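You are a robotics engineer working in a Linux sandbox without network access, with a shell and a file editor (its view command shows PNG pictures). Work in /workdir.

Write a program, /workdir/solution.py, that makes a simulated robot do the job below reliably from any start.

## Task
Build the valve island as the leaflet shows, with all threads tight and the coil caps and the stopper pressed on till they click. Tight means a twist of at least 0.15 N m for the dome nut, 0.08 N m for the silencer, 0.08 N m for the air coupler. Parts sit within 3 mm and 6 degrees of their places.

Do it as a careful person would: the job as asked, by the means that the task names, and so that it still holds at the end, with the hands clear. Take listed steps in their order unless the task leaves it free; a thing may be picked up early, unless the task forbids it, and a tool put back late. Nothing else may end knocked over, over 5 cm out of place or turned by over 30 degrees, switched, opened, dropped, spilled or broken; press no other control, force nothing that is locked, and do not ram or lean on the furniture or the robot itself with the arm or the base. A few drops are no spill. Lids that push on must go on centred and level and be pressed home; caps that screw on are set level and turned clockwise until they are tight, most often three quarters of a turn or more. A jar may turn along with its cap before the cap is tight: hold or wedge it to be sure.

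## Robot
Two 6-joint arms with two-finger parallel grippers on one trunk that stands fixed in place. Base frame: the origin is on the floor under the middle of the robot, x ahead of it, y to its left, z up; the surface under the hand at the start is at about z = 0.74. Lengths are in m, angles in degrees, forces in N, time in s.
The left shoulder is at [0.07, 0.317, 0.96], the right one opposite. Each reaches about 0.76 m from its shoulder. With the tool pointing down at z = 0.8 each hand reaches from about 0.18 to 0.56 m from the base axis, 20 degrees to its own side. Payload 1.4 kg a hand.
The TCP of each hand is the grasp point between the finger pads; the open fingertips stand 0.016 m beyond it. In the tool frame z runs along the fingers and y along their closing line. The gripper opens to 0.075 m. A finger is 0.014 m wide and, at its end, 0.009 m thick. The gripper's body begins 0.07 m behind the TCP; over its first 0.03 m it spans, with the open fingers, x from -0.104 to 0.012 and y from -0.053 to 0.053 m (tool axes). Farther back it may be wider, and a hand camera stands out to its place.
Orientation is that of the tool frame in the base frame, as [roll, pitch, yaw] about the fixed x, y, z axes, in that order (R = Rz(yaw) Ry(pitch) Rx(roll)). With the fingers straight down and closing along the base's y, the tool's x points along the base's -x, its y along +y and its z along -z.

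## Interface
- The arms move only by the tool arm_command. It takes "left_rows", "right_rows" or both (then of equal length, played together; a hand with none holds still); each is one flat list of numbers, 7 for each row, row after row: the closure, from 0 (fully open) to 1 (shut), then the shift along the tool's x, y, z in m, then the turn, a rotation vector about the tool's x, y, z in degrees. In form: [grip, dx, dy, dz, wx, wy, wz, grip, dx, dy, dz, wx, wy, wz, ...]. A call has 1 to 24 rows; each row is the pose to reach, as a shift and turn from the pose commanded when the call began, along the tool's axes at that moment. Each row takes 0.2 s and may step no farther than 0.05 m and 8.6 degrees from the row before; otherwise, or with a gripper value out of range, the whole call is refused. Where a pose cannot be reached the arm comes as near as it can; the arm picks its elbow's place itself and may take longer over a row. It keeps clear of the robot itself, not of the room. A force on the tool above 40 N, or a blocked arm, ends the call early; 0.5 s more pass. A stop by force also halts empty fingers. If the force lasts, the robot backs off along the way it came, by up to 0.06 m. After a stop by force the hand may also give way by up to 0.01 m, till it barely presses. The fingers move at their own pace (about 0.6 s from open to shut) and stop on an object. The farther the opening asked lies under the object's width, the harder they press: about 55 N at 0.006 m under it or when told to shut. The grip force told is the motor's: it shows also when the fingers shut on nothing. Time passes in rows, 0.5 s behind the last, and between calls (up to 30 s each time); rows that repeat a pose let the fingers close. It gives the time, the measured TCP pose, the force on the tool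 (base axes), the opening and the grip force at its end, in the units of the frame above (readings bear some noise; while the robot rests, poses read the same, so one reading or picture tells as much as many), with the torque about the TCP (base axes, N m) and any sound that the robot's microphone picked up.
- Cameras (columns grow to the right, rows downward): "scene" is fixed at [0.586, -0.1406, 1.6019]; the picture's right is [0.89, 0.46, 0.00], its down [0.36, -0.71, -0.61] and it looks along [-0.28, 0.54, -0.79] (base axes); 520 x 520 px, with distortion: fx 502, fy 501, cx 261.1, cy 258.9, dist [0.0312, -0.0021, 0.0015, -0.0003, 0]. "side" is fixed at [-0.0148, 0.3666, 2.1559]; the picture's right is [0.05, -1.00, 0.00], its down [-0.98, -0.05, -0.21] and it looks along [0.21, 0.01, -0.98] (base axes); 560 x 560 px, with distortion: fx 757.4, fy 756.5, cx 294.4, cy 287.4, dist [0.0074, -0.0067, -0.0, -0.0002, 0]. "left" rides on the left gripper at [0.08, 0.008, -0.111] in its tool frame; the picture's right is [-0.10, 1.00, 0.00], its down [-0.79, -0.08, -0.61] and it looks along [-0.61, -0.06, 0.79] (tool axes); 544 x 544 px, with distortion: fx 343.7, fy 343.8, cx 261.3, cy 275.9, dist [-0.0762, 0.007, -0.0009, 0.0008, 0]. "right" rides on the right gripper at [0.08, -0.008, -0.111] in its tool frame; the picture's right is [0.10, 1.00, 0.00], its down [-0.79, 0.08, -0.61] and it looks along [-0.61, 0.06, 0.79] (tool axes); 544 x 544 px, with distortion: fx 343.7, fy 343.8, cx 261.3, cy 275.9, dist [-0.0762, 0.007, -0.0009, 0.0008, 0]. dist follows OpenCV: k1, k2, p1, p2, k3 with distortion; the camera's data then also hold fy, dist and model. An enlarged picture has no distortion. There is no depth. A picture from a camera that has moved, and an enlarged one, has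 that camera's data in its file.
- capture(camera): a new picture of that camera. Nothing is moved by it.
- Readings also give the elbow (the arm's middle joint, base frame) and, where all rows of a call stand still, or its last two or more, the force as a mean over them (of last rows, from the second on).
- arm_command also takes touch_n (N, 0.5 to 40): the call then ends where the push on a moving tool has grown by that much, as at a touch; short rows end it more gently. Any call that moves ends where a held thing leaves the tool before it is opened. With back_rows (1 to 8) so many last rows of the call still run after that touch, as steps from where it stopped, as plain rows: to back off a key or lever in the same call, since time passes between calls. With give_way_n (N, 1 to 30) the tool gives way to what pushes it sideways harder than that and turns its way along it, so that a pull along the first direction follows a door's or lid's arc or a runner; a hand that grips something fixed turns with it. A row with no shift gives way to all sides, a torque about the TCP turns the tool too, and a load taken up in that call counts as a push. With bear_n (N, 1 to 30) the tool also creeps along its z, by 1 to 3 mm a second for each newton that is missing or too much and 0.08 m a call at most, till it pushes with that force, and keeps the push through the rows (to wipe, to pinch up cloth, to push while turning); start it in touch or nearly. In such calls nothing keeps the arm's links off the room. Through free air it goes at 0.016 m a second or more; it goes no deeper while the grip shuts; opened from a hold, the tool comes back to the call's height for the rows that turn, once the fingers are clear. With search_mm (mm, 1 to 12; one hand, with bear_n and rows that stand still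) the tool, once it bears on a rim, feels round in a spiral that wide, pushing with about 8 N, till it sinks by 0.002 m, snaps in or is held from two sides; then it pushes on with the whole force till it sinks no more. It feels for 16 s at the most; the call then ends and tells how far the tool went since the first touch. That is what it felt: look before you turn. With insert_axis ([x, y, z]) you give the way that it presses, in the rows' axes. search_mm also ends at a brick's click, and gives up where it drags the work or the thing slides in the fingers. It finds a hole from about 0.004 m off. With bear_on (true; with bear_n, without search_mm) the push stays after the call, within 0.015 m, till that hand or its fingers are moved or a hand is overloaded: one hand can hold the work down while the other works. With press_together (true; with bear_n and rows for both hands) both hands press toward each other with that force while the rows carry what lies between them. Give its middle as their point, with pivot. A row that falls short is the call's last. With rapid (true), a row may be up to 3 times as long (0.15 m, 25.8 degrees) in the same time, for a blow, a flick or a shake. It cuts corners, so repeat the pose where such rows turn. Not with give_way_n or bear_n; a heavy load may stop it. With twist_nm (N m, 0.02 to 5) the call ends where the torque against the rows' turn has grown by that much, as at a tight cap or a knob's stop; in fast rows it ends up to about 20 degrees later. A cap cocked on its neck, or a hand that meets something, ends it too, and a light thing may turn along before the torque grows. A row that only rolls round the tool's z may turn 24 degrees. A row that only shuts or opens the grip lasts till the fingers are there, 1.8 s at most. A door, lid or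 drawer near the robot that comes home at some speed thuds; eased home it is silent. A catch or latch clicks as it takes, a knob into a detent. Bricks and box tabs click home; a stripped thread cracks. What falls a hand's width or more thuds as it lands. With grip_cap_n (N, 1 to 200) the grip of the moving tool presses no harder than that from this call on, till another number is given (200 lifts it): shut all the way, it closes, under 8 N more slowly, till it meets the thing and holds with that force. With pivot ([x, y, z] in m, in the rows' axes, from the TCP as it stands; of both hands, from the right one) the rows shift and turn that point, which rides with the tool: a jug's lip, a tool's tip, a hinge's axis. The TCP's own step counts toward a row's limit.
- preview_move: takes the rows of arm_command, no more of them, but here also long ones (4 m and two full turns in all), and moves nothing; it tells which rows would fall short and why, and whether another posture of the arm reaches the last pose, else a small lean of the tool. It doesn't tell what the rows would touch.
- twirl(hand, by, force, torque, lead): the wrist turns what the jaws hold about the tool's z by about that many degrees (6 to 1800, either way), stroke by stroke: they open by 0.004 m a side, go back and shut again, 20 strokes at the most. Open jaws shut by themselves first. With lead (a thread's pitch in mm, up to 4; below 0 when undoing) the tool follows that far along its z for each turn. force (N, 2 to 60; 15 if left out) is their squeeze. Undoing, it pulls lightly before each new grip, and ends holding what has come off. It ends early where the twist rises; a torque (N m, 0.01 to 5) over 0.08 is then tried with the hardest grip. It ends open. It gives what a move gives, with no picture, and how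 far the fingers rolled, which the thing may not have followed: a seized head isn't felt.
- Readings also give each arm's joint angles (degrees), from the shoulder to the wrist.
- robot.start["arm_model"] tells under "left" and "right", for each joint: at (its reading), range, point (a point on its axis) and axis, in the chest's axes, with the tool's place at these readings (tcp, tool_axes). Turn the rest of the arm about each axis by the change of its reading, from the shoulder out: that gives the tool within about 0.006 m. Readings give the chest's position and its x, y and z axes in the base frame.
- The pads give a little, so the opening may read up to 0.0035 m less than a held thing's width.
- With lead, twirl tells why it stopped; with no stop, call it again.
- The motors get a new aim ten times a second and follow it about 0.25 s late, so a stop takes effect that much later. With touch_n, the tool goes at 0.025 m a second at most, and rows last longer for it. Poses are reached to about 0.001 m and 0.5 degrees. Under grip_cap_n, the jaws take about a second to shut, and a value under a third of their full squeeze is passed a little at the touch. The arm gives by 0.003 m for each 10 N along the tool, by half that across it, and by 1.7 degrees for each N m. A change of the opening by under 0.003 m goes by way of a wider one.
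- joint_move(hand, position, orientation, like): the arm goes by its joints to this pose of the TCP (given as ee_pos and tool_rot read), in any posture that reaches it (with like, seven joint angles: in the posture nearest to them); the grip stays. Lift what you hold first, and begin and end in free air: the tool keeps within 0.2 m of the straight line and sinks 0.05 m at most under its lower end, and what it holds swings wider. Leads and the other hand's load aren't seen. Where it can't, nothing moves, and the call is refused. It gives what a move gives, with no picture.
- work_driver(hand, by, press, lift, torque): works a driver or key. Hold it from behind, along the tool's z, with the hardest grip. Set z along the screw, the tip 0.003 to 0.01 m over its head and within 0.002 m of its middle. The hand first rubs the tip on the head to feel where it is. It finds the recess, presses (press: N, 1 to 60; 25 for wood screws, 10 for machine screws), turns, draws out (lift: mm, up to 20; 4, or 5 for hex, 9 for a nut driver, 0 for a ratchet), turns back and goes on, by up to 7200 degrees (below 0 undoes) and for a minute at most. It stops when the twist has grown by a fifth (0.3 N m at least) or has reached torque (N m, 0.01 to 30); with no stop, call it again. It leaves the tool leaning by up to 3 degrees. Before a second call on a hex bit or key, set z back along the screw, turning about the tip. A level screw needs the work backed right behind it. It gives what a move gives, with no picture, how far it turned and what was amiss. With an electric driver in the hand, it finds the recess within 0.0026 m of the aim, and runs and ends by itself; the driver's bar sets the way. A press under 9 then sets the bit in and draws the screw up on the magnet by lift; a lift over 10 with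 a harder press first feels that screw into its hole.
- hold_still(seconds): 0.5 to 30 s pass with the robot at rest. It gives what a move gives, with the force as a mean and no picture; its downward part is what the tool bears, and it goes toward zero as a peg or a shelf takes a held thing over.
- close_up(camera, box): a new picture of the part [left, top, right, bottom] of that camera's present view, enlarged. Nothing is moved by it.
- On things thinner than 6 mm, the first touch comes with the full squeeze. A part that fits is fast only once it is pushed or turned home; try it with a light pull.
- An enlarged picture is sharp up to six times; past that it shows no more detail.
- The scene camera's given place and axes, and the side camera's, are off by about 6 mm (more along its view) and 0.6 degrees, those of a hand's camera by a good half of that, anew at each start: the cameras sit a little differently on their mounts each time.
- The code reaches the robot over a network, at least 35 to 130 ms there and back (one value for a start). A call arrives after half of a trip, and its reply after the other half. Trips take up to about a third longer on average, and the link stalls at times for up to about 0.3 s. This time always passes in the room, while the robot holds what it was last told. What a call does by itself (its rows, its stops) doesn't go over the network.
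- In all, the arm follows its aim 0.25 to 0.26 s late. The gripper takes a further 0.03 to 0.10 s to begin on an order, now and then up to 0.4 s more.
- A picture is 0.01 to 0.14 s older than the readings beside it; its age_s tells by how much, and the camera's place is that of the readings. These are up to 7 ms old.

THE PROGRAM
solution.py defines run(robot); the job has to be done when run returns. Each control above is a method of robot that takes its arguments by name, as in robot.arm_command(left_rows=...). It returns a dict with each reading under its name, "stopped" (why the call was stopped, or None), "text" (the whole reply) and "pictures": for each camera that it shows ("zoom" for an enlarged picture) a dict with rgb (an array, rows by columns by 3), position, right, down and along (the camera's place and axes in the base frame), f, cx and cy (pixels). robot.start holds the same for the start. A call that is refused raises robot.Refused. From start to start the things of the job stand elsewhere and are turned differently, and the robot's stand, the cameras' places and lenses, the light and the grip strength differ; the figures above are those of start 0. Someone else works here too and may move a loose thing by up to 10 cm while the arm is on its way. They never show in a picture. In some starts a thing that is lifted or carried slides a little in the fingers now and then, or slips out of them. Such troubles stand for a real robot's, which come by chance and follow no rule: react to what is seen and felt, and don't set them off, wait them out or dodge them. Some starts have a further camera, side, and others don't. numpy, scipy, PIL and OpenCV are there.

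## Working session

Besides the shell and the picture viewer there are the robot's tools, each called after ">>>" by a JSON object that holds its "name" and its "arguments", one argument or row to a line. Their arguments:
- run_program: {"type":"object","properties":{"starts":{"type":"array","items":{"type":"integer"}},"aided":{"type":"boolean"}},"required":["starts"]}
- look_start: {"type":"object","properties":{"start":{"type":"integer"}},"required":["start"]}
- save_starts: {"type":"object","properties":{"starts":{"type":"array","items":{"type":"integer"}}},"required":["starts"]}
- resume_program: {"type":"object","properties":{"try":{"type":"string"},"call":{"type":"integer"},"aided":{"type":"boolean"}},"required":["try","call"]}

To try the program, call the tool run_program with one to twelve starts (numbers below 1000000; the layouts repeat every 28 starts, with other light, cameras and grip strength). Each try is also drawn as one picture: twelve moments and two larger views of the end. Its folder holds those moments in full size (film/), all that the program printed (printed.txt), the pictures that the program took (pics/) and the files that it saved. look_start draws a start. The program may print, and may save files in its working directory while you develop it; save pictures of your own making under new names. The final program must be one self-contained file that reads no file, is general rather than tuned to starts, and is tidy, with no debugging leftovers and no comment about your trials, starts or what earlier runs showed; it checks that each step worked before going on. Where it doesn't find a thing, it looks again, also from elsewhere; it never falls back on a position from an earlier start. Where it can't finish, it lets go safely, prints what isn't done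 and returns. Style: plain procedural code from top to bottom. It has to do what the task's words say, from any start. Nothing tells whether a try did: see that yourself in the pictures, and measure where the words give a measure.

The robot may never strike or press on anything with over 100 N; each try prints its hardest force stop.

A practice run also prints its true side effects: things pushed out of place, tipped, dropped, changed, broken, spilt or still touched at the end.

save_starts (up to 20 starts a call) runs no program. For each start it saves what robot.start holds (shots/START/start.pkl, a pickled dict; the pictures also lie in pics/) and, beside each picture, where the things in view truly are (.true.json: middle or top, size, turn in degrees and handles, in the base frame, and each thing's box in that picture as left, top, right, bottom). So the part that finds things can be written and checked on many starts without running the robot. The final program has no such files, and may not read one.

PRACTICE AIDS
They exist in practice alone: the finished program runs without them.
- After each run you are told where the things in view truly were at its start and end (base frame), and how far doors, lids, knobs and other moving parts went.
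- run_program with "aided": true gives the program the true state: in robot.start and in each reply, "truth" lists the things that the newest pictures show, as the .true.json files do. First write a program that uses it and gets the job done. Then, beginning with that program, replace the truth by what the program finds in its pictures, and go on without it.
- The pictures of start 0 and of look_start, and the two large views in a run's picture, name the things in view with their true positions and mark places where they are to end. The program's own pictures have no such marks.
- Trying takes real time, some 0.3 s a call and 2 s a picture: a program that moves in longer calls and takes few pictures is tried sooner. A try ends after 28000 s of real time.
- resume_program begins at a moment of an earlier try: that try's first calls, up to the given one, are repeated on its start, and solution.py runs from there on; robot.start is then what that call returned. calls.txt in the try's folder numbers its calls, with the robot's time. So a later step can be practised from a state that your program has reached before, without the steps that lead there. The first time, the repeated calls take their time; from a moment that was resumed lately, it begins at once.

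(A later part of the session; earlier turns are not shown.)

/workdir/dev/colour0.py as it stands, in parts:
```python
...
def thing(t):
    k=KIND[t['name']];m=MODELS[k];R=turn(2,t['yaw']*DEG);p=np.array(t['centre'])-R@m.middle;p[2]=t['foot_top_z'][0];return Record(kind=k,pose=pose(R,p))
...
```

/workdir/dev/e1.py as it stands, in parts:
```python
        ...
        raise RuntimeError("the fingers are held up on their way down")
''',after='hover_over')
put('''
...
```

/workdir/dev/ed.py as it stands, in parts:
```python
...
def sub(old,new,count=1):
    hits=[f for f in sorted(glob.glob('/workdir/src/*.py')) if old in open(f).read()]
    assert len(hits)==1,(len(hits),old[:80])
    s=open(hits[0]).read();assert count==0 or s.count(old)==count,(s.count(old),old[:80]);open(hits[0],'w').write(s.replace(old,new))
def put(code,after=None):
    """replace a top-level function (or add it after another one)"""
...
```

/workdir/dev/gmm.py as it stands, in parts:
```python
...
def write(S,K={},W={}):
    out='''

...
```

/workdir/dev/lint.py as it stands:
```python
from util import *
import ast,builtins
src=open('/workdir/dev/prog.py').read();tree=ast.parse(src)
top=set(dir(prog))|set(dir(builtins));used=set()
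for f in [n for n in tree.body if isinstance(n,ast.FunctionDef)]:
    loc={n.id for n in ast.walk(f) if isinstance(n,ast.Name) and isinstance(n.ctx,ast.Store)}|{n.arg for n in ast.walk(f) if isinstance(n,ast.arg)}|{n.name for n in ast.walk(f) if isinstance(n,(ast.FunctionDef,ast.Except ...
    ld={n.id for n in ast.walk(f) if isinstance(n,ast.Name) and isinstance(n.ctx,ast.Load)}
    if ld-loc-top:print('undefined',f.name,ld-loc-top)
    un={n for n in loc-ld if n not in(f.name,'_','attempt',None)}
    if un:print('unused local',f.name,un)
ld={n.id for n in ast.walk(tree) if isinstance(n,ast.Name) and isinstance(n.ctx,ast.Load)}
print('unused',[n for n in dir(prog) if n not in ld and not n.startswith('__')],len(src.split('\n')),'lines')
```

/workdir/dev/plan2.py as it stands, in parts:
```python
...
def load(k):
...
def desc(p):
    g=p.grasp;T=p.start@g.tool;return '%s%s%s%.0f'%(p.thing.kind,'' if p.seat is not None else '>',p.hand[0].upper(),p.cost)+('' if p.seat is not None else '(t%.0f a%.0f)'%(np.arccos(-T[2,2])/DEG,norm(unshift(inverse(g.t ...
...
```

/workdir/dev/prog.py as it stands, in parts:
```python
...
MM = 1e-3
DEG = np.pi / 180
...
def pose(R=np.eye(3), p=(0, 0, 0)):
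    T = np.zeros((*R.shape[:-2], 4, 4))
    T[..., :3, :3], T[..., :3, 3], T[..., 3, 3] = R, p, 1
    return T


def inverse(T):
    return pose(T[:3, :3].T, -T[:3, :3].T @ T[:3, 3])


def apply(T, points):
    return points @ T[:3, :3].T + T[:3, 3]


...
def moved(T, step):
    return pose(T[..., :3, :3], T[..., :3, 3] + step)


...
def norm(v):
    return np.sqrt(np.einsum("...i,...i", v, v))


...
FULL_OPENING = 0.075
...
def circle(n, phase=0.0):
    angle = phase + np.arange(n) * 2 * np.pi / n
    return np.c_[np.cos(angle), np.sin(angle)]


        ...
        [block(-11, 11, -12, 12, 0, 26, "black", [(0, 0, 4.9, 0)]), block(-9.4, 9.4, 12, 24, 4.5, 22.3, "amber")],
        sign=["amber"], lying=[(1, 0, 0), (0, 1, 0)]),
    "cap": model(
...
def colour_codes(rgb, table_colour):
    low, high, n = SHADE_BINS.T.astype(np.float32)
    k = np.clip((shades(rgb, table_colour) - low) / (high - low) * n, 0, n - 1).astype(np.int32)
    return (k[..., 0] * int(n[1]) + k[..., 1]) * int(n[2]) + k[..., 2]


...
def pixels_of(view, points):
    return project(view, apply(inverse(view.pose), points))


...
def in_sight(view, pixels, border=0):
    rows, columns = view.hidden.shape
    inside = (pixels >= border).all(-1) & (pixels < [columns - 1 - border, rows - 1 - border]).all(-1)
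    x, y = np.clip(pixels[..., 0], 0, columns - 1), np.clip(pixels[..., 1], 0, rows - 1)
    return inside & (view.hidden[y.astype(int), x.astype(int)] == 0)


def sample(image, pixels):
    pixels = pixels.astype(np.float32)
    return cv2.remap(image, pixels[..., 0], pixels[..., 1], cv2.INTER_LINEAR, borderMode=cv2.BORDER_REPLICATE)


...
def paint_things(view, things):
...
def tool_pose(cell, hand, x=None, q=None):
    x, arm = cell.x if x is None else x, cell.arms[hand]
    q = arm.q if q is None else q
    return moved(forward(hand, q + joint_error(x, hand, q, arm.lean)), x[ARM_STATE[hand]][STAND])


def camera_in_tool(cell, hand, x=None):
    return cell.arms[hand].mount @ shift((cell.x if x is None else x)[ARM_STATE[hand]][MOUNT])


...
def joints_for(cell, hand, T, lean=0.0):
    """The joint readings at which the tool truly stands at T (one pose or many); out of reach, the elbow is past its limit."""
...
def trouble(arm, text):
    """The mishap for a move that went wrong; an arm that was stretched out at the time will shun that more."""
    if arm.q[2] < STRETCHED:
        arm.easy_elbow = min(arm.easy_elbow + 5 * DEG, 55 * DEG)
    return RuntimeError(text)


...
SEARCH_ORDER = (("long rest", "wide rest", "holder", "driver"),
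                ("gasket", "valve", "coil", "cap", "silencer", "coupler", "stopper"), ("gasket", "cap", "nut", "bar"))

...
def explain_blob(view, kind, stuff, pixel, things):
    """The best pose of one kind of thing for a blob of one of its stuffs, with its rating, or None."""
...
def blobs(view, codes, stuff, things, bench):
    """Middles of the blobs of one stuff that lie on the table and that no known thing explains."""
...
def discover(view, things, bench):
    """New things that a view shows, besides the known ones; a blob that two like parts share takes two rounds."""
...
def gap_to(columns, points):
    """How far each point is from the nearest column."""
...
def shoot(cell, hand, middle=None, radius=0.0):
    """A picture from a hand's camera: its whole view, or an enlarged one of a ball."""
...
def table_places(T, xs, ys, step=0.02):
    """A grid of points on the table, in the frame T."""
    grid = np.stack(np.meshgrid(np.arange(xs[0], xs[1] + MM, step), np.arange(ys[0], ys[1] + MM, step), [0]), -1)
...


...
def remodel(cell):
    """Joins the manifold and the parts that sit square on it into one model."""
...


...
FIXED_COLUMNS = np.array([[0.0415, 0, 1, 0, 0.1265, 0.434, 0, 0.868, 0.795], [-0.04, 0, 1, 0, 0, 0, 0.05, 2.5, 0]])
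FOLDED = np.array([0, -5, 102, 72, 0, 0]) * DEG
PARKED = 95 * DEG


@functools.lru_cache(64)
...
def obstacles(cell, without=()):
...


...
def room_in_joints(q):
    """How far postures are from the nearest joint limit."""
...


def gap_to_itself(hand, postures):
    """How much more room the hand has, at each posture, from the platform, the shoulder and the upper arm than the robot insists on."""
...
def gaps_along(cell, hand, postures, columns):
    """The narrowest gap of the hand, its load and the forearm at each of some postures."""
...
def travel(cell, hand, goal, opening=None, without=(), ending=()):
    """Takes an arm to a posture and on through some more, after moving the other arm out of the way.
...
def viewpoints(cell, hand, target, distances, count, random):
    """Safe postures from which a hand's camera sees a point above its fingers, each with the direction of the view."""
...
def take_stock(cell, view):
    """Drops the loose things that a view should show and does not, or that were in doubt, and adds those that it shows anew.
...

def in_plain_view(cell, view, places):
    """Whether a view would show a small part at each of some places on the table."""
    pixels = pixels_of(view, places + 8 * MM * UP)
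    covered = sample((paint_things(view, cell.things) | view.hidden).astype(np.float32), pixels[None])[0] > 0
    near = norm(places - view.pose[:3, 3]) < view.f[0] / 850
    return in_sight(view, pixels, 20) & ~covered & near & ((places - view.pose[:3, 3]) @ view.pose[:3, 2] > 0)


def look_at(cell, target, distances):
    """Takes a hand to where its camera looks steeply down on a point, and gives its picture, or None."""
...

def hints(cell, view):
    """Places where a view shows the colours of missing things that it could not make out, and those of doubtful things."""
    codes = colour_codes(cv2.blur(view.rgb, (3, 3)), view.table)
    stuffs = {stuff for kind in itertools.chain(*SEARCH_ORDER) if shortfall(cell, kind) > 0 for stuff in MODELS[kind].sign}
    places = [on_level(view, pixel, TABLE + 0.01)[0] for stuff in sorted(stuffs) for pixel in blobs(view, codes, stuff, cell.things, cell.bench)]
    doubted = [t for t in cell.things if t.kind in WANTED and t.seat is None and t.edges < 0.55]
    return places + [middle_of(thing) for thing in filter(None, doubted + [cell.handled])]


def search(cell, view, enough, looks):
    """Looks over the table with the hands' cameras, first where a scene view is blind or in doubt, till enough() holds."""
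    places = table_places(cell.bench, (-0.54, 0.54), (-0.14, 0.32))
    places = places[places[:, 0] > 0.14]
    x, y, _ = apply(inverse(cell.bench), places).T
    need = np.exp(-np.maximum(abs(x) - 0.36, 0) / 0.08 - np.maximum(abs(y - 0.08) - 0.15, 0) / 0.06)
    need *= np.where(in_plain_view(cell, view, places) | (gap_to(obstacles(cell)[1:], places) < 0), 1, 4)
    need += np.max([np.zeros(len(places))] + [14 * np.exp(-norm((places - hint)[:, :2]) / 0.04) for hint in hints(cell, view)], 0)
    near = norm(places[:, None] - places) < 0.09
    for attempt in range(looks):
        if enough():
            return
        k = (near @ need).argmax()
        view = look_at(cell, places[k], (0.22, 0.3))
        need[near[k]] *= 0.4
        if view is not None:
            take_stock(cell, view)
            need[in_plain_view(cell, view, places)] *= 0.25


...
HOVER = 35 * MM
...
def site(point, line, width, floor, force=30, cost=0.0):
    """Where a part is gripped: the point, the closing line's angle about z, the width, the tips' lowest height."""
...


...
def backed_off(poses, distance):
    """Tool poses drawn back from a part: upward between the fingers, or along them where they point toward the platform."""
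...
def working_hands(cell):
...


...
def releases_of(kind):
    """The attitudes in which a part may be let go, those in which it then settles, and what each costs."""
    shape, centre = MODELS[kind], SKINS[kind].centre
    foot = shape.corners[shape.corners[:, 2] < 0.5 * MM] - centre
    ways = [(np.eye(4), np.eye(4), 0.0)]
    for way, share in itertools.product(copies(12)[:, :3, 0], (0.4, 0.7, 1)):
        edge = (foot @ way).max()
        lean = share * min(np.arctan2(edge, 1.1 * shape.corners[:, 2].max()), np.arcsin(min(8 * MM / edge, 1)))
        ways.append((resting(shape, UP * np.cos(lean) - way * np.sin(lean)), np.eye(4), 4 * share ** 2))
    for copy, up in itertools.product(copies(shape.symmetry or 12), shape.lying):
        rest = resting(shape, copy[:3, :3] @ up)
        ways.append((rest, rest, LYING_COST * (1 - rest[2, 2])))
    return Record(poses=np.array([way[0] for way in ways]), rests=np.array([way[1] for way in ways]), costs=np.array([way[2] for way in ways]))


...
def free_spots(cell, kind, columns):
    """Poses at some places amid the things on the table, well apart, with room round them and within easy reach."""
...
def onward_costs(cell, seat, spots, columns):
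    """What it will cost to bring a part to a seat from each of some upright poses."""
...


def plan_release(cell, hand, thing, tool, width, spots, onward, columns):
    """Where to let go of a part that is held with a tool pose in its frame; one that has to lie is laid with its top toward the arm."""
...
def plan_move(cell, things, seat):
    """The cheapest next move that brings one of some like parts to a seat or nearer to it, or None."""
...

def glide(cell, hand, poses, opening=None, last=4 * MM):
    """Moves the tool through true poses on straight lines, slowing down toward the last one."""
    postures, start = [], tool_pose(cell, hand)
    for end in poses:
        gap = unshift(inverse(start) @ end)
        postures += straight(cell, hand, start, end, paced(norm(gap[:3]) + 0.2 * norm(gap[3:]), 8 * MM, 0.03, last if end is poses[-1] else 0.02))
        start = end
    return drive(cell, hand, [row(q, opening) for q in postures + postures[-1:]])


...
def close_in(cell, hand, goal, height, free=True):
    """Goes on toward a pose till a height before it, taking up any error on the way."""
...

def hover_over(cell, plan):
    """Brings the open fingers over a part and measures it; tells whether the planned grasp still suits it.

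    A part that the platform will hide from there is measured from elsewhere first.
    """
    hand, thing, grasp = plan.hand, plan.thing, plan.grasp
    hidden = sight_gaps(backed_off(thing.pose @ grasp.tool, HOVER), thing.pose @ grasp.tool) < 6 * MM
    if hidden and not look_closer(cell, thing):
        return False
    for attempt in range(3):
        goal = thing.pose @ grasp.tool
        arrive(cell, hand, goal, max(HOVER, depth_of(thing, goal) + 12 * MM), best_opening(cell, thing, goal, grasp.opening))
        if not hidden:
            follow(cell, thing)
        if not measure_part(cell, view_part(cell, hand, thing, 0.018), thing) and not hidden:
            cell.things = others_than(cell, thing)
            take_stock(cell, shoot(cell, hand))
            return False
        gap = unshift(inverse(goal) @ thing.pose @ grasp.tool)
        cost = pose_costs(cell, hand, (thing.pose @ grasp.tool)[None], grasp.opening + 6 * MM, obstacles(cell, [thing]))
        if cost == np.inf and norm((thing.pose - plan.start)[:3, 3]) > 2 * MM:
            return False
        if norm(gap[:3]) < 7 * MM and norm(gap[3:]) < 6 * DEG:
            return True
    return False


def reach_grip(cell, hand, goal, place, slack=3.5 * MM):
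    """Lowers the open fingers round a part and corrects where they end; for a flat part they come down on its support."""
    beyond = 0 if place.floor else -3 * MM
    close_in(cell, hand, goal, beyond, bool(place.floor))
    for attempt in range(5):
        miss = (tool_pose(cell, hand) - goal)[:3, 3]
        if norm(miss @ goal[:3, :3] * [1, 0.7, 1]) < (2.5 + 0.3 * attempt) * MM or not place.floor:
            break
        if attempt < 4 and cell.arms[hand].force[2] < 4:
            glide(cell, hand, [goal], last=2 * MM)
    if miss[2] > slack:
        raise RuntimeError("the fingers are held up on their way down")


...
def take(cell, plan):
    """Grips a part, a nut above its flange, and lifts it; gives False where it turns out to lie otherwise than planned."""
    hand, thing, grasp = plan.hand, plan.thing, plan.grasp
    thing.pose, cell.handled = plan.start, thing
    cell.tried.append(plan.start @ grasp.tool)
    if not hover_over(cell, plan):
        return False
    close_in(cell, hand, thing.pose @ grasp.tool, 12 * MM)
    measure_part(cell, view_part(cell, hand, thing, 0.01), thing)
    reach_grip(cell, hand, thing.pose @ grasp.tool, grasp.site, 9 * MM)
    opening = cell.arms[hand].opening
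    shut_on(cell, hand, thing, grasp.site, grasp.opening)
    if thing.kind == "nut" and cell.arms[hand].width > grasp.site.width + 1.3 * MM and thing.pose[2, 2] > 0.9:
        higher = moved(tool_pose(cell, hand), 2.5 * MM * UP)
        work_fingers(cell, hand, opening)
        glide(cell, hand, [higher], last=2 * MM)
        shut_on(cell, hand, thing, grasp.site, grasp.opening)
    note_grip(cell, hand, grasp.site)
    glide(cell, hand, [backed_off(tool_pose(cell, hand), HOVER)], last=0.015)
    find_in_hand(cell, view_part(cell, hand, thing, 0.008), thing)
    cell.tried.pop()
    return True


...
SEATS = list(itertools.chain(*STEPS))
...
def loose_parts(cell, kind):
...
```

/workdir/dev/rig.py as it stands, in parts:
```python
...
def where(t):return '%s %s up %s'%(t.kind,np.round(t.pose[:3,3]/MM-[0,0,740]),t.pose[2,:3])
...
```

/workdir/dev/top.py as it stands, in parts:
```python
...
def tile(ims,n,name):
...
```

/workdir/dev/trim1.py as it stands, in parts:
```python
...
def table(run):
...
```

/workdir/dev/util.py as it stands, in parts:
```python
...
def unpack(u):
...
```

```bash
cd /workdir; for f in runs/03[2-5]_*/log.txt; do grep -B7 -E "MISHAP.*(missed|held up)" $f | grep -E "drive|shut|MISHAP|measure" | sed -E "s/RuntimeError//; s/ Mz [-0-9.]+//; s/dq \[[^]]*\]//; s/ +/ /g; s/\{'free': False\}//; s/^\[([0-9]+) [^]]*\]/\1/; s/sup.*moved/mv/" | sed -E 's/([0-9]\.[0-9])[0-9]/\1/g' | cut -c1-100 | awk -v f=${f:5:12} '{print (/MISHAP/? f" ":"") $0}'; done | grep -v "measure [0-9]* work" | head -170
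```

```text
117 measure 47 gasket OK q 0.6 mv [2.4 7.2 0.0] [-0.2 1.3 -0.3]
118 drive left 7 err [-0.7 -0.2 0.3 ] F [-0.5 0. 0.4] w 63.0 z 51.9 
119 measure 48 gasket OK q 0.7 mv [-1.0 0.8 -0.3] [ 0.1 0.0 -0.1]
120 drive left 6 err [-0.1 -0.4 -0.0] F [-0.7 -0.3 0.6] w 63.0 z 28.3 
121 measure 49 gasket FAIL q 0.0 mv [0. 0. 0.] [0. 0. 0.]
122 drive left 5 err [0.9 0.4 0.5] F [ 0.7 -0.2 1. ] w 63.0 z 13.8 
123 shut gasket from 63.0 to 0.4 (48.0) site in tool [ 2.2 0.9 13.3]
032_start56/ 123 MISHAP ('the fingers missed the gasket') in ['fetch', 'take', 'shut_on']
501 drive left 4 err [5.6 0.9 5.8] F [-0.1 0.9 -0.8] w 26.0 z 114.2 T
502 drive left 7 err [ 2.9 -0.0 2.2] F [1.2 0.2 0.4] w 33.9 z 103.7 
503 measure 176 nut OK q 0.8 mv [-0.3 0.2 0.0] [-0.0 0.2 0.3]
504 drive left 6 err [-4.7 -1.6 -4.3] F [1.1 1.5 8. ] w 33.8 z 79.6 T
505 shut nut from 33.8 to 0.0 (10.0) site in tool [-3.2 -3.9 9.5]
032_start58/ 505 MISHAP ('the fingers missed the nut') in ['screw_in', 'grip_seated', 'shut_on']
725 drive left 24 err [2.3 0.8 0.1] F [0.4 0.1 0. ] w 43.6 z 48.1 T
726 measure 238 coil OK q 0.6 mv [ 2.4 5.3 -0.3] [ 0.0 -0.0 -2.7]
727 drive left 6 err [ 0.0 2.5 17.4] F [ 2. -2.4 11.8] w 43.6 z 44.3 
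728 measure 239 coil OK q 0.5 mv [ 0.9 -0.9 0.0] [-0.0 -0.1 -0.2]
729 drive left 7 err [-1.4 6.1 30.5] F [ 3.8 -4.1 15.8] w 43.6 z 43.8 
032_start58/ 729 MISHAP ('the fingers are held up on their way down') in ['fetch', 'take', 'reach_grip']
1016 drive left 12 err [-7.5 3.2 -7.7 ] F [-0.4 -0.7 0.4] w 23.5 z 74.2 T
1018 drive left 6 err [ 5.0 -2.5 -1.1] F [-1.4 0.5 0.5] w 23.5 z 56.9 T
1019 drive left 4 err [ 4.7 -3.3 0.4] F [ 1.6 -0.2 -1. ] w 23.5 z 58.5 
1020 drive left 5 err [0.3 0.4 5.8] F [ 1.7 -1. -0.5] w 23.5 z 63.9 T
1021 drive left 4 err [-4.0 3.0 -3.0] F [-0.5 0. 1. ] w 23.5 z 55.1 T
1022 drive left 5 err [ 6.5 -5.0 5.1] F [ 0.4 -0.5 -1.3] w 23.5 z 63.3 T
032_start58/ 1022 MISHAP ('the fingers are held up on their way down') in ['screw_in', 'grip_seated', 'reach_grip
923 drive right 4 err [ 2.2 -2.3 4.8] F [-0.2 0.5 -1.7] w 30.6 z 88.7 T
924 drive right 16 err [-3.0 1.7 -4.0] F [-0.1 -0.9 1.7] w 29.6 z 75.7 T
925 measure 325 silencer OK q 0.8 mv [ 0.3 -0.0 0.0] [-0.1 0.0 3.6]
926 drive right 7 err [3.3 0.3 5.1] F [ 0.2 -2.8 8.5] w 29.5 z 49.0 
032_start68/ 926 MISHAP ('the fingers are held up on their way down') in ['screw_in', 'grip_seated', 'reach_grip'
269 measure 115 bar OK q 0.5 mv [ -0.7 -12.6 0.2] [-0.1 0.0 -0.6]
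270 drive right 7 err [ 1.0 -1.3 0.8] F [-0.1 0.2 1.5] w 40.2 z 52.8 
271 measure 116 bar OK q 0.5 mv [-5.1 -0.4 -0.0] [-0. -0.0 -0.1]
272 drive right 6 err [-1.1 0.6 -2.7] F [ 0.1 -0.6 1.5] w 40.2 z 26.3 
273 measure 117 bar OK q 0.4 mv [ 0.0 0.6 -0.4] [ 0.0 -0.0 0.0]
274 drive right 4 err [-0.1 1.2 0.1] F [-1.3 -0.2 1.6] w 40.2 z 17.1 
275 shut bar from 40.2 to 7.2 (16.0) site in tool [ 0.8 -0.7 13.1]
032_start77/ 275 MISHAP ('the fingers missed the bar') in ['fetch', 'take', 'shut_on']
302 measure 122 bar OK q 0.5 mv [-2.7 7.5 0.0] [ 0.0 0.0 -0.3]
303 drive right 7 err [1.3 1.2 1.6] F [0.1 0.1 1.1] w 40.3 z 53.6 
304 measure 123 bar OK q 0.4 mv [ 2.7 -0.4 -0.1] [-0. 0.0 -0.0]
305 drive right 6 err [-0.1 0.6 -0.3] F [ 0.1 -0.3 0.7] w 40.3 z 28.6 
306 measure 124 bar OK q 0.4 mv [-0.3 -0.6 -0.1] [-0.0 0.0 -0.0]
307 drive right 5 err [ 0.2 -0.1 -0.2] F [-1.2 -0.3 0.8] w 40.3 z 16.7 
308 shut bar from 40.3 to 7.2 (16.0) site in tool [ 0.1 -0.1 12.7]
032_start77/ 308 MISHAP ('the fingers missed the bar') in ['fetch', 'take', 'shut_on']
334 drive right 14 err [-3.9 0.7 -4.3 ] F [-0.6 -0.5 0.5] w 39.9 z 47.6 
335 measure 129 bar OK q 0.6 mv [1.1 6.1 0.5] [ 0.0 -0.2 -0.5]
336 drive right 6 err [ 0.6 -0.3 -0.3] F [0.5 0.1 1.3] w 39.9 z 28.7 
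337 measure 130 bar OK q 0.4 mv [ 0.2 -0.3 -0.0] [-0.0 0. 0. ]
338 drive right 5 err [ 0.3 -0.1 1.3] F [-0.4 -0.3 0.6] w 39.9 z 18.4 
339 shut bar from 39.9 to 7.3 (16.0) site in tool [ 0.3 -0.0 14.3]
032_start77/ 339 MISHAP ('the fingers missed the bar') in ['fetch', 'take', 'shut_on']
378 drive right 15 err [ 0.6 -1.1 2.3] F [-1.3 0. 0.1] w 40.1 z 54.2 
379 measure 139 bar OK q 0.6 mv [-1.0 6.7 0.3] [ 0.0 -0.1 0.4]
380 drive right 6 err [-0.8 0.6 0.7] F [-0.5 -0.4 0.3] w 40.1 z 29.9 
381 measure 140 bar OK q 0.4 mv [-0.1 -0.6 0.0] [-0.0 -0.0 -0.0]
382 drive right 5 err [-0.1 1.1 0.5] F [-0.1 -1. 1.2] w 40.1 z 17.7 
383 shut bar from 40.1 to 7.4 (16.0) site in tool [-1.0 -0.5 13.5]
032_start77/ 383 MISHAP ('the fingers missed the bar') in ['fetch', 'take', 'shut_on']
409 drive right 17 err [-4.0 -0.1 -0.9] F [-0.7 -0.2 1.1] w 39.9 z 50.9 
410 measure 145 bar OK q 0.6 mv [0.7 6.0 0.8] [ 0.1 -0.3 -0.8]
411 drive right 6 err [-4.3 -1.3 -1.2] F [-0.3 -0.9 1.1] w 39.9 z 28.0 
412 measure 146 bar OK q 0.4 mv [ 1.4 -0.2 0.7] [ 0.0 -0.3 -0.0]
413 drive right 5 err [-0.2 -0.1 -0.7] F [-1.6 0.5 3.9] w 39.9 z 16.4 
414 shut bar from 39.9 to 7.3 (16.0) site in tool [-0.0 0.0 12.2 ]
032_start77/ 414 MISHAP ('the fingers missed the bar') in ['fetch', 'take', 'shut_on']
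939 drive right 5 err [-0.3 -0.3 -0.7] F [ 0. 0.5 -1.5] w 32.5 z 83.4 
940 drive right 18 err [-1.4 0.2 -0.8] F [-0.5 -0.4 0.7] w 22.7 z 77.5 
941 measure 361 silencer OK q 0.8 mv [0.4 0.3 0.2] [0.0 0.0 0.6]
942 drive right 7 err [-0.2 1.4 7.5] F [-2.1 -0.9 6.3] w 22.6 z 51.9 
032_start81/ 942 MISHAP ('the fingers are held up on their way down') in ['screw_in', 'grip_seated', 'reach_grip'
975 drive right 5 err [-1.2 -1.5 -3.0] F [-0.7 -0.1 -1. ] w 32.7 z 80.8 
976 drive right 15 err [1.2 0.4 0.4] F [-1.3 -1.2 0.2] w 25.8 z 79.8 
977 measure 367 silencer OK q 0.8 mv [-0.3 -0.3 0.1] [-0.0 0. 1.4]
978 drive right 7 err [ 0.7 -0.0 6.9] F [-0.1 -1.5 7.4] w 25.7 z 50.9 
032_start81/ 978 MISHAP ('the fingers are held up on their way down') in ['screw_in', 'grip_seated', 'reach_grip'
996 drive right 4 err [ 0.0 -1.9 -3.4] F [ 0.5 -0.5 -0.9] w 29.3 z 78.7 
997 drive right 18 err [-0.8 2.1 1.0] F [1. 0.2 1.4] w 26.2 z 80.5 
998 measure 370 silencer OK q 0.8 mv [-0.3 -0.3 0.2] [-0.1 0.0 0.4]
999 drive right 8 err [0.0 0.3 9.1] F [-1.4 -2.1 7.1] w 26.1 z 53.1 
032_start81/ 999 MISHAP ('the fingers are held up on their way down') in ['screw_in', 'grip_seated', 'reach_grip'
1017 drive right 4 err [ 1.6 -0.1 -2.3] F [ 0.9 0.9 -1.5] w 29.0 z 79.0 
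1018 drive right 18 err [-1.1 1.9 0.1] F [ 0.1 -0.4 0.8] w 26.0 z 79.6 
1019 measure 373 silencer OK q 0.8 mv [-0.2 -0.3 0.2] [-0.1 0.0 1.2]
1020 drive right 7 err [0.0 0.6 7.0] F [-0.1 -1.7 7.1] w 25.9 z 51.0 
032_start81/ 1020 MISHAP ('the fingers are held up on their way down') in ['screw_in', 'grip_seated', 'reach_grip
1038 drive right 4 err [ 0.2 -0.4 -1.6] F [ 0.8 -0.7 -1. ] w 29.0 z 79.6 
1039 drive right 18 err [-0.5 -0.1 -0.2] F [ 0.2 -0.6 0.1] w 26.1 z 78.9 
1040 measure 376 silencer OK q 0.8 mv [-0.3 -0.3 0.2 ] [-0.1 0. 0.9]
1041 drive right 7 err [0.2 0.2 6.8] F [ 1.1 -1.6 9.3] w 25.7 z 50.8 
032_start81/ 1041 MISHAP ('the fingers are held up on their way down') in ['screw_in', 'grip_seated', 'reach_grip
1059 drive right 4 err [-0.9 -1.8 -3.1] F [-0.7 -1.1 -1. ] w 29.5 z 78.9 
1060 drive right 18 err [-0.5 1.7 0.0] F [ 1.4 -0.1 0.7] w 26.5 z 79.2 
1061 measure 379 silencer OK q 0.8 mv [-0.2 -0.3 0.1] [-0.0 -0.0 2.0]
1062 drive right 7 err [0.6 1.3 9.2] F [-1.8 -1. 8.5] w 26.0 z 53.2 
032_start81/ 1062 MISHAP ('the fingers are held up on their way down') in ['screw_in', 'grip_seated', 'reach_grip
1081 drive right 11 err [-0.5 2.7 1.9 ] F [ 0.1 -0.6 0.2] w 41.2 z 80.0 
1082 measure 382 silencer OK q 0.8 mv [0.1 0.0 0.0] [ 0.0 -0.1 13.8]
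1083 drive right 8 err [-0.1 -0.5 -0.7] F [ 0.2 -0.6 0.7] w 35.4 z 77.3 
1084 measure 384 silencer OK q 0.8 mv [0.3 0.1 0.1] [0.0 0.0 1.0]
1085 drive right 7 err [ 0.6 -0.2 9.2] F [-1.1 -1.6 7.4] w 35.3 z 53.1 
032_start81/ 1085 MISHAP ('the fingers are held up on their way down') in ['screw_in', 'grip_seated', 'reach_grip
1104 drive right 4 err [-1.5 -1.4 -2.1] F [-0.4 -0.5 -0.8] w 29.6 z 79.5 
1105 drive right 18 err [0.7 1.8 0.1] F [-1.1 -0.2 0.7] w 26.4 z 79.1 
1106 measure 387 silencer OK q 0.8 mv [-0.2 -0.3 0.2] [-0.1 0.0 1.6]
1107 drive right 7 err [-0.3 0.8 8.9] F [-1.1 -1.3 8.8] w 26.8 z 52.9 
032_start81/ 1107 MISHAP ('the fingers are held up on their way down') in ['screw_in', 'grip_seated', 'reach_grip
1125 drive right 4 err [-0.0 -1.3 -2.1 ] F [ 1.2 0.5 -0.4] w 28.9 z 79.2 
1126 drive right 18 err [0.3 2.0 1.8] F [0.5 0.1 1.1] w 25.9 z 81.2 
1127 measure 390 silencer OK q 0.8 mv [-0.2 -0.3 0.2] [-0.0 0.0 2.3]
1128 drive right 8 err [ 0.2 -0.1 7.0] F [ 0. -1.6 7.2] w 25.5 z 51.0 
032_start81/ 1128 MISHAP ('the fingers are held up on their way down') in ['screw_in', 'grip_seated', 'reach_grip
1146 drive right 4 err [ 0.4 -0.7 -3.9] F [ 0. 0.1 -1.8] w 30.2 z 77.3 
1147 drive right 18 err [-1.7 2.0 -0.2] F [0.1 0.5 0.8] w 25.7 z 79.2 
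1148 measure 393 silencer OK q 0.8 mv [-0.2 -0.3 0.1] [-0.1 -0.0 2.9]
1149 drive right 7 err [ 0.0 1.1 10.2] F [ 0.3 -0.6 7.3] w 25.8 z 54.1 
032_start81/ 1149 MISHAP ('the fingers are held up on their way down') in ['screw_in', 'grip_seated', 'reach_grip
1167 drive right 4 err [-0.6 -0.9 -2.2] F [-0.6 0.4 -0.5] w 29.8 z 79.0 
1168 drive right 18 err [-0.9 1.5 0.2] F [1.1 0.4 0.5] w 25.9 z 79.4 
1169 measure 396 silencer OK q 0.8 mv [-0.2 -0.3 0.2] [-0.1 -0.0 4.1]
1170 drive right 7 err [1.2 0.4 9.4] F [-0.1 -1.6 6.6] w 25.7 z 53.3 
032_start81/ 1170 MISHAP ('the fingers are held up on their way down') in ['screw_in', 'grip_seated', 'reach_grip
1188 drive right 4 err [ 0.5 -0.5 -0.4] F [ 1. -0.7 -1.4] w 28.6 z 80.4 
1189 drive right 18 err [-0.6 0.0 -0.3] F [-0.6 -0.6 0.1] w 25.6 z 79.1 
1190 measure 399 silencer OK q 0.8 mv [-0.2 -0.3 0.2] [-0.0 0.0 1.3]
1191 drive right 7 err [ 0.0 -0.9 7.1] F [-0.8 -1.6 6.7] w 25.7 z 51.1 
032_start81/ 1191 MISHAP ('the fingers are held up on their way down') in ['screw_in', 'grip_seated', 'reach_grip
1209 drive right 4 err [ 0.2 -0.9 -2.4] F [ 0.5 0.5 -0.9] w 27.9 z 78.8 
1210 drive right 18 err [-1.5 0.1 -0.1] F [-0.6 -1.2 1.2] w 26.0 z 79.1 
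1211 measure 402 silencer OK q 0.8 mv [-0.3 -0.2 0.2] [-0.1 0.0 0.6]
1212 drive right 7 err [-0.1 0.1 9.4] F [-1.1 -1.5 9.4] w 26.0 z 53.3 
032_start81/ 1212 MISHAP ('the fingers are held up on their way down') in ['screw_in', 'grip_seated', 'reach_grip
153 drive left 13 err [-1.1 3.5 -2.5] F [-4.2 1.6 0.1] w 48.7 z 159.7 
154 drive left 11 err [-1.2 -2.4 -0.6] F [-3.3 -0.6 0.8] w 48.7 z 49.3 
155 measure 61 gasket OK q 0.8 mv [ 5.9 -3.7 2.0] [-0.2 -0.0 0.5 ]
156 drive left 6 err [-0.4 -1.6 0.2] F [ 0.6 -0.5 -0.2] w 48.7 z 28.1 
157 measure 62 gasket OK q 0.8 mv [-0.1 0.2 0.1] [-0.0 -0.1 0.0]
158 drive left 5 err [ 3.6 -2.0 5.7] F [-0.6 -0.5 1. ] w 48.7 z 18.3 
159 shut gasket from 48.7 to 0.0 (24.0) site in tool [11.0 4.4 14.3]
032_start82/ 159 MISHAP ('the fingers missed the gasket') in ['fetch', 'take', 'shut_on']
125 drive left 18 err [ 0.2 4.8 -5.0] F [0.6 1.7 0. ] w 28.4 z 48.3 
126 measure 25 nut FAIL q 0.0 mv [0. 0. 0.] [0. 0. 0.]
127 drive left 6 err [ 2.0 -4.2 2.0] F [ 0. -1.2 -0.1] w 28.4 z 33.9 T
128 measure 26 nut FAIL q 0.0 mv [0. 0. 0.] [0. 0. 0.]
129 drive left 6 err [ 1.7 -5.3 8.4] F [-1.5 -0.9 4.1] w 28.4 z 26.1 
130 shut nut from 28.4 to 0.0 (10.0) site in tool [-9.4 3.3 15.7]
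035_start140 130 MISHAP ('the fingers missed the nut') in ['take', 'shut_on']
790 drive left 18 err [-1.9 6.3 -3.7 ] F [ 0.2 -1.1 1.7] w 48.0 z 42.4 T
791 measure 283 coil OK q 0.6 mv [-0.5 -5.2 -0.0] [-0.0 -0.0 -0.0]
792 drive left 6 err [-6.9 5.4 13.2 ] F [0.6 0.7 5.7] w 48.0 z 39.8 
793 measure 284 coil FAIL q 0.0 mv [0. 0. 0.] [0. 0. 0.]
794 drive left 7 err [-5.8 1.6 23.2] F [ 4.2 -2.2 10.7] w 48.0 z 37.0 
035_start142 794 MISHAP ('the fingers are held up on their way down') in ['fetch', 'take', 'reach_grip']
815 measure 287 coil FAIL q 0.0 mv [0. 0. 0.] [0. 0. 0.]
816 drive left 6 err [0.4 1.3 0.1] F [ 0.2 -0.7 0. ] w 57.5 z 36.1 T
817 measure 288 coil FAIL q 0.0 mv [0. 0. 0.] [0. 0. 0.]
818 drive left 5 err [ 0.3 -1.0 2.3] F [-0.1 0.5 2.3] w 57.4 z 28.6 
819 drive left 3 err [ 0.0 -0.3 2.2] F [ 0.7 -0.7 3.8] w 57.4 z 28.5 
820 shut coil from 57.4 to 0.1 (36.0) site in tool [ 0.6 0.0 14.5]
035_start142 820 MISHAP ('the fingers missed the coil') in ['fetch', 'take', 'shut_on']
279 drive right 33 err [-3.7 0.0 -7. ] F [0.9 0. 0.1] w 47.0 z 43.6 
280 measure 119 bar OK q 0.7 mv [ 6.0 0.0 -3.4] [ 0.1 -0.0 -0.2]
281 drive right 6 err [-1.6 -1.4 -3.2] F [-3.6 0. 0.7] w 47.0 z 25.3 
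282 measure 120 bar OK q 0.6 mv [ 1.5 -1.1 -0.7] [-0.2 -0.1 0.2 ]
283 drive right 5 err [ 1.2 -1.7 7.3] F [-6.8 -2.2 3.6] w 47.0 z 21.2 
284 shut bar from 47.0 to 0.0 (16.0) site in tool [ 6.0 2.4 18.0]
035_start143 284 MISHAP ('the fingers missed the bar') in ['fetch', 'take', 'shut_on']
```

```bash
cd /workdir/dev; cat ed.py | head -40; cat pushtest.py; cat > e.py <<'E'
from ed import *
sub('''        sign=["amber"], lying''','''        sign=["amber", "black"], lying''')
sub('''("gasket", "cap", "nut", "bar"))''','''("gasket", "cap", "nut", "bar", "coil"))''')
sub('''(0.4, 0.7, 1)):
        edge''','''(0.4, 0.7, 1, 1.3)[:3 + (kind == "bar")]):
        edge''')
put('''def in_plain_view(cell, view, places):
    """Whether a view would show a small part at each of some places on the table."""
    pixels = pixels_of(view, places + FAR_SIDE)
    covered = sample((paint_things(view, cell.things) | view.hidden).astype(np.float32), pixels[None])[0] > 0
    near = norm(places - view.pose[:3, 3]) < view.f[0] / 850
    return in_sight(view, pixels, 20) & ~covered & near & ((places - view.pose[:3, 3]) @ view.pose[:3, 2] > 0)
''')
sub('''PARKED = 95 * DEG
''','''PARKED = 95 * DEG
FAR_SIDE = np.array([-10, 0, 10]) * MM
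''')
put('''def prospects(cameras, places):
    """How well a hand's camera at each of some poses (rows) would show a part at each of some places on the table (columns)."""
    targets, eyes = places + FAR_SIDE, cameras[:, None, :3, 3]
    x, y, z = np.moveaxis((targets - eyes) @ cameras[:, :3, :3], -1, 0)
    shown = (abs(x) < 0.62 * z) & (y > -0.65 * z) & (y < -0.08 * z)
    for height in FIXED_COLUMNS[0, 7:9]:
        passing = targets + (eyes - targets) * (height - targets[:, 2:]) / (eyes - targets)[..., 2:]
        shown &= gap_to(FIXED_COLUMNS[:1], passing) > 8 * MM
    return shown * np.interp(norm(targets - eyes), [0.28, 0.4], [1, 0])


def best_outlook(cell, places, need):
    """The hand and the posture whose view promises most for places that need a look, or None."""
    best = None
    for k, hand in itertools.product(cell.random.choice(len(places), 8, p=need ** 2 / (need ** 2).sum()), working_hands(cell)):
        q = viewpoints(cell, hand, places[k] + FAR_SIDE, (0.2, 0.3), 300, cell.random)[0][:20]
        if len(q):
            shown = prospects(tool_pose(cell, hand, q=q) @ camera_in_tool(cell, hand), places)
            gains = shown @ need ** 2 * np.exp(-0.1 * norm(q - cell.arms[hand].q))
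            if best is None or gains.max() > best.gain:
                best = Record(gain=gains.max(), hand=hand, q=q[gains.argmax()], shown=shown[gains.argmax()])
    return best
''','def hints')
sub('''    near = norm(places[:, None] - places) < 0.09
''','')
sub('''        k = (near @ need).argmax()
        view = look_at(cell, places[k], (0.22, 0.3))
        need[near[k]] *= 0.4
        if view is not None:
            take_stock(cell, view)
            need[in_plain_view(cell, view, places)] *= 0.25
''','''        outlook = best_outlook(cell, places, need)
        if outlook is not None:
            travel(cell, outlook.hand, outlook.q, FULL_OPENING)
            view = shoot(cell, outlook.hand)
            take_stock(cell, view)
            need *= (1 - 0.5 * outlook.shown) * np.where(in_plain_view(cell, view, places), 0.35, 1)
''')
sub('''    beyond = 0 if place.floor else -3 * MM
    close_in(cell, hand, goal, beyond, bool(place.floor))
    for attempt in range(5):
        miss = (tool_pose(cell, hand) - goal)[:3, 3]
        if norm(miss @ goal[:3, :3] * [1, 0.7, 1]) < (2.5 + 0.3 * attempt) * MM or not place.floor:
            break
        if attempt < 4 and cell.arms[hand].force[2] < 4:
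            glide(cell, hand, [goal], last=2 * MM)
''','''    beyond, weights = (0, [1, 0.7, 1]) if place.floor else (-3 * MM, [0.6, 0.2, 0.5])
    close_in(cell, hand, goal, beyond, bool(place.floor))
    for attempt in range(5 if place.floor else 3):
        miss = (tool_pose(cell, hand) - goal)[:3, 3]
        if norm(miss @ goal[:3, :3] * weights) < (2.5 + 0.3 * attempt) * MM:
            break
        if place.floor and attempt < 4 and cell.arms[hand].force[2] < 4:
            glide(cell, hand, [goal], last=2 * MM)
        elif not place.floor and attempt < 2:
            glide(cell, hand, [backed_off(goal, 10 * MM)])
            close_in(cell, hand, moved(goal, miss * [-0.5, -0.5, 0]), beyond, False)
''')
put('''def line_up(cell, hand, goal, width):
    """Moves the hovering fingers sideways till a part of some width is sure to pass between them."""
    height = norm((tool_pose(cell, hand) - goal)[:3, 3])
    for attempt in range(3):
        if abs((inverse(goal) @ tool_pose(cell, hand))[1, 3]) > max((cell.arms[hand].opening - width) / 2 - 3 * MM, (2.5 + attempt) * MM):
            glide(cell, hand, [backed_off(goal, height)], last=2 * MM)
''','def hover_over')
sub('''    close_in(cell, hand, thing.pose @ grasp.tool, 12 * MM)
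''','''    line_up(cell, hand, thing.pose @ grasp.tool, grasp.opening)
    close_in(cell, hand, thing.pose @ grasp.tool, 12 * MM)
''')
put('''def draw_back(cell, hand):
    """Lifts a hand off the work; where the robot's body or anything else is in that way, by the roomiest of some others."""
    for attempt in range(4):
        tool = tool_pose(cell, hand)
        goal = backed_off(tool, HOVER)
        if attempt or gap_to_itself(hand, joints_for(cell, hand, goal[None]))[0] < 0:
            ways = cell.random.normal(size=(60, 3))
            ways *= np.sign(ways[:, 2:]) * HOVER / norm(ways)[:, None]
            postures = [joints_for(cell, hand, moved(np.tile(tool, (len(ways), 1, 1)), ways * k)) for k in (0.4, 1)]
            gaps = sum(np.minimum(gaps_along(cell, hand, q, obstacles(cell)), 0.1 * room_in_joints(q)) for q in postures)
            goal = moved(tool, ways[(gaps + 0.2 * ways[:, 2]).argmax()])
        try:
            return glide(cell, hand, [goal], last=0.015)
        except RuntimeError as mishap:
            print(f"drawing back: {mishap}")
''','def glide')
sub('''            glide(cell, hand, [backed_off(tool_pose(cell, hand), HOVER)], last=0.015)
    if cell.P''','''            draw_back(cell, hand)
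    if cell.P''')
E
python e.py && python lint.py; cd ..; cat > dev/t.py <<'E'
from top import *
d=pickle.load(open('/workdir/runs/035_start146/stock73.pkl','rb'));v=unpack(d['view']);c=d['cell'];remodel(c)
t=time.time();print([(t.kind,np.round(t.pose[:3,3]/MM),t.edges,t.rating) for t in discover(v,c.things,c.bench)],time.time()-t)
d=pickle.load(open('/workdir/runs/035_start146/stock01.pkl','rb'));v=unpack(d['view']);c=pickle.load(open('/workdir/runs/035_start146/ck00.pkl','rb'))['cell'];remodel(c)
places = table_places(c.bench, (-0.54, 0.54), (-0.14, 0.32));places = places[places[:, 0] > 0.14]
x, y, _ = apply(inverse(c.bench), places).T
need = np.exp(-np.maximum(abs(x) - 0.36, 0) / 0.08 - np.maximum(abs(y - 0.08) - 0.15, 0) / 0.06)
need *= np.where(in_plain_view(c, v, places) | (gap_to(obstacles(c)[1:], places) < 0), 1, 4)
k=norm(places-[.154,-.128,.74]).argmin();print(need[k],len(places))
for i in range(10):
    t=time.time();o=best_outlook(c,places,need);c.arms[o.hand].q=o.q
    print(o.hand,np.round((o.shown*need)@places[:,:2]/(o.shown@need)/MM),'gain %.0f'%o.gain,'coil %.2f'%o.shown[k],'%.2fs'%(time.time()-t));need*=(1-.5*o.shown)*np.where(o.shown>0,.35,1)
c=pickle.load(open('/workdir/runs/035_start167/ck06.pkl','rb'))['cell'];remodel(c)
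seat=SEATS[6];p=plan_move(c,loose_parts(c,'bar'),seat);print(desc(p))
t=p.thing;cols=obstacles(c,[t]);spots=free_spots(c,'bar',cols);r=plan_release(c,p.hand,t,p.grasp.squared,p.grasp.site.width,spots,onward_costs(c,seat,spots,cols),cols);print(r)
c=pickle.load(open('/workdir/runs/035_start140/mishap130.pkl','rb'));remodel(c)
tool=tool_pose(c,'left');print(gap_to_itself('left',joints_for(c,'left',np.array([backed_off(tool,h*MM) for h in (0,10,20,35)]))))
E
OMP_NUM_THREADS=1 python dev/t.py
```

```text
import glob,re
def sub(old,new,count=1):
    hits=[f for f in sorted(glob.glob('/workdir/src/*.py')) if old in open(f).read()]
    assert len(hits)==1,(len(hits),old[:80])
    s=open(hits[0]).read();assert count==0 or s.count(old)==count,(s.count(old),old[:80]);open(hits[0],'w').write(s.replace(old,new))
def put(code,after=None):
    """replace a top-level function (or add it after another one)"""
    code=code.strip('\n')+'\n';name=re.match(r'def (\w+)',code).group(1)
    for f in sorted(glob.glob('/workdir/src/*.py')):
        s=open(f).read();m=re.search(r'^def %s\(.*?(?=\n\n\n\S|\Z)'%(after or name),s,re.S|re.M)
        if m:
            old=m.group(0);tail='\n' if old.endswith('\n') else ''
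            new=(old.rstrip('\n')+'\n\n\n' if after else '')+code.rstrip('\n')+tail
            open(f,'w').write(s[:m.start()]+new+s[m.end():]);return
    raise Exception('no '+name)
def drop(name):
    for f in sorted(glob.glob('/workdir/src/*.py')):
        s=open(f).read();m=re.search(r'\n\n^def %s\(.*?(?:\n(?=\n\n\S)|\Z)'%name,s,re.S|re.M)
        if m:open(f,'w').write(s[:m.start()]+s[m.end():]);return
    raise Exception('no '+name)
from rig import *
def main(robot):
    cell=prog.new_cell(robot)
    try:
        prog.get_bearings(cell);prog.take_inventory(cell);prog.gather(cell)
    except (RuntimeError,robot.Refused) as e:print('gave up',e)
    prog.withdraw(cell)
run=guarded(main)
[] 8.873761177062988
3.3859268995624543 1203Traceback (most recent call last):
  File "/workdir/dev/e.py", line 18, in <module>
    put('''def prospects(cameras, places):
    ~~~^^^^^^^^^^^^^^^^^^^^^^^^^^^^^^^^^^^
        """How well a hand's camera at each of some poses (rows) would show a part at each of some places on the table (columns)."""
        ^^^^^^^^^^^^^^^^^^^^^^^^^^^^^^^^^^^^^^^^^^^^^^^^^^^^^^^^^^^^^^^^^^^^^^^^^^^^^^^^^^^^^^^^^^^^^^^^^^^^^^^^^^^^^^^^^^^^^^^^^^^^
    ...<19 lines>...
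        return best
        ^^^^^^^^^^^
    ''','def hints')
    ^^^^^^^^^^^^^^^^
  File "/workdir/dev/ed.py", line 15, in put
    raise Exception('no '+name)
Exception: no prospects
Traceback (most recent call last):
  File "/workdir/dev/t.py", line 11, in <module>
    t=time.time();o=best_outlook(c,places,need);c.arms[o.hand].q=o.q
                    ^^^^^^^^^^^^
NameError: name 'best_outlook' is not defined
```

```bash
cd /workdir/dev; python - <<'E'
s=open('e.py').read()
s="from ed import *\n"+s[s.index("put('''def prospects"):]
s=s.replace("'def hints'","'hints'").replace("'def hover_over'","'hover_over'").replace("'def glide'","'glide'")
open('e.py','w').write(s)
E
python e.py && python lint.py; cd ..; sed -i '/^t=time.time();print/d' dev/t.py; OMP_NUM_THREADS=1 python dev/t.py; cat > dev/t2.py <<'E'
from top import *
d=pickle.load(open('/workdir/runs/035_start146/stock73.pkl','rb'));v=unpack(d['view']);c=d['cell'];remodel(c)
codes = colour_codes(cv2.blur(v.rgb, (3, 3)), v.table)
im=v.rgb[:,:,::-1].copy();im[v.hidden>0]=im[v.hidden>0]*.7+[60,0,0]
for stuff in('amber','black'):
  for p in blobs(v,codes,stuff,c.things,c.bench):
    cv2.circle(im,tuple(p.astype(int)),4,(0,0,255))
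    for kind in ('coil','bar')[:1+(stuff=='black')]:
        t=time.time();g=explain_blob(v,kind,stuff,p,c.things);print(stuff,p,kind,'%.1fs'%(time.time()-t),g and (np.round(g.pose[:3,3]/MM),g.edges,g.rating))
cv2.imwrite('/workdir/dev/top.png',im)
E
OMP_NUM_THREADS=1 python dev/t2.py
```

```text
unused ['run'] 3210 lines
3.3859268995624543 1203
left [ 364. -135.] gain 326 coil 0.00 1.05s
left [594.  44.] gain 323 coil 0.00 1.17s
left [ 450. -232.] gain 167 coil 0.00 0.98s
left [270. -65.] gain 155 coil 0.00 1.07s
left [609. 213.] gain 123 coil 0.00 1.18s
left [700.  88.] gain 75 coil 0.00 0.98s
left [449.  79.] gain 97 coil 0.00 1.15s
right [ 213. -289.] gain 61 coil 0.00 1.15s
left [645. 321.] gain 46 coil 0.00 1.04s
right [ 178. -143.] gain 82 coil 0.90 0.96s
bar>L15(t20 a0)
namespace(cost=np.float64(10.386650071903052), pose=array([[ 0.  , -0.57,  0.82,  0.3 ],
       [ 1.  , -0.  , -0.  ,  0.66],
       [ 0.  ,  0.82,  0.57,  0.75],
       [ 0.  ,  0.  ,  0.  ,  1.  ]]), rest=array([[ 0.  , -1.  ,  0.  ,  0.3 ],
       [ 1.  ,  0.  ,  0.  ,  0.66],
       [ 0.  ,  0.  ,  1.  ,  0.74],
       [ 0.  ,  0.  ,  0.  ,  1.  ]]))
black [199.25  11.48] coil 0.2s (array([165.,  -2., 740.]), np.float64(0.43227557332249567), namespace(seen=np.float64(0.34052622138962774), fit=np.float64(0.9499306171911961), spill=np.float64(0.0), worth=np.float64(341.3352073669434)))
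black [199.25  11.48] bar 0.4s (array([124., -44., 748.]), np.float64(0.2575173180912559), namespace(seen=np.float64(0.36065573770491804), fit=np.float64(0.9089520612248737), spill=np.float64(0.0014367816091954023), worth=np.float64(507.84677776336684)))
black [ 67.17 111.67] coil 0.2s (array([ 142., -116.,  751.]), np.float64(0.5862639478674426), namespace(seen=np.float64(0.5108225108225108), fit=np.float64(0.9126148466287731), spill=np.float64(0.0), worth=np.float64(341.33943649291996)))
black [ 67.17 111.67] bar 0.3s NoneTraceback (most recent call last):
  File "/workdir/dev/t.py", line 15, in <module>
    c=pickle.load(open('/workdir/runs/035_start140/mishap130.pkl','rb'));remodel(c)
                  ~~~~^^^^^^^^^^^^^^^^^^^^^^^^^^^^^^^^^^^^^^^^^^^^^^^^^
FileNotFoundError: [Errno 2] No such file or directory: '/workdir/runs/035_start140/mishap130.pkl'
```

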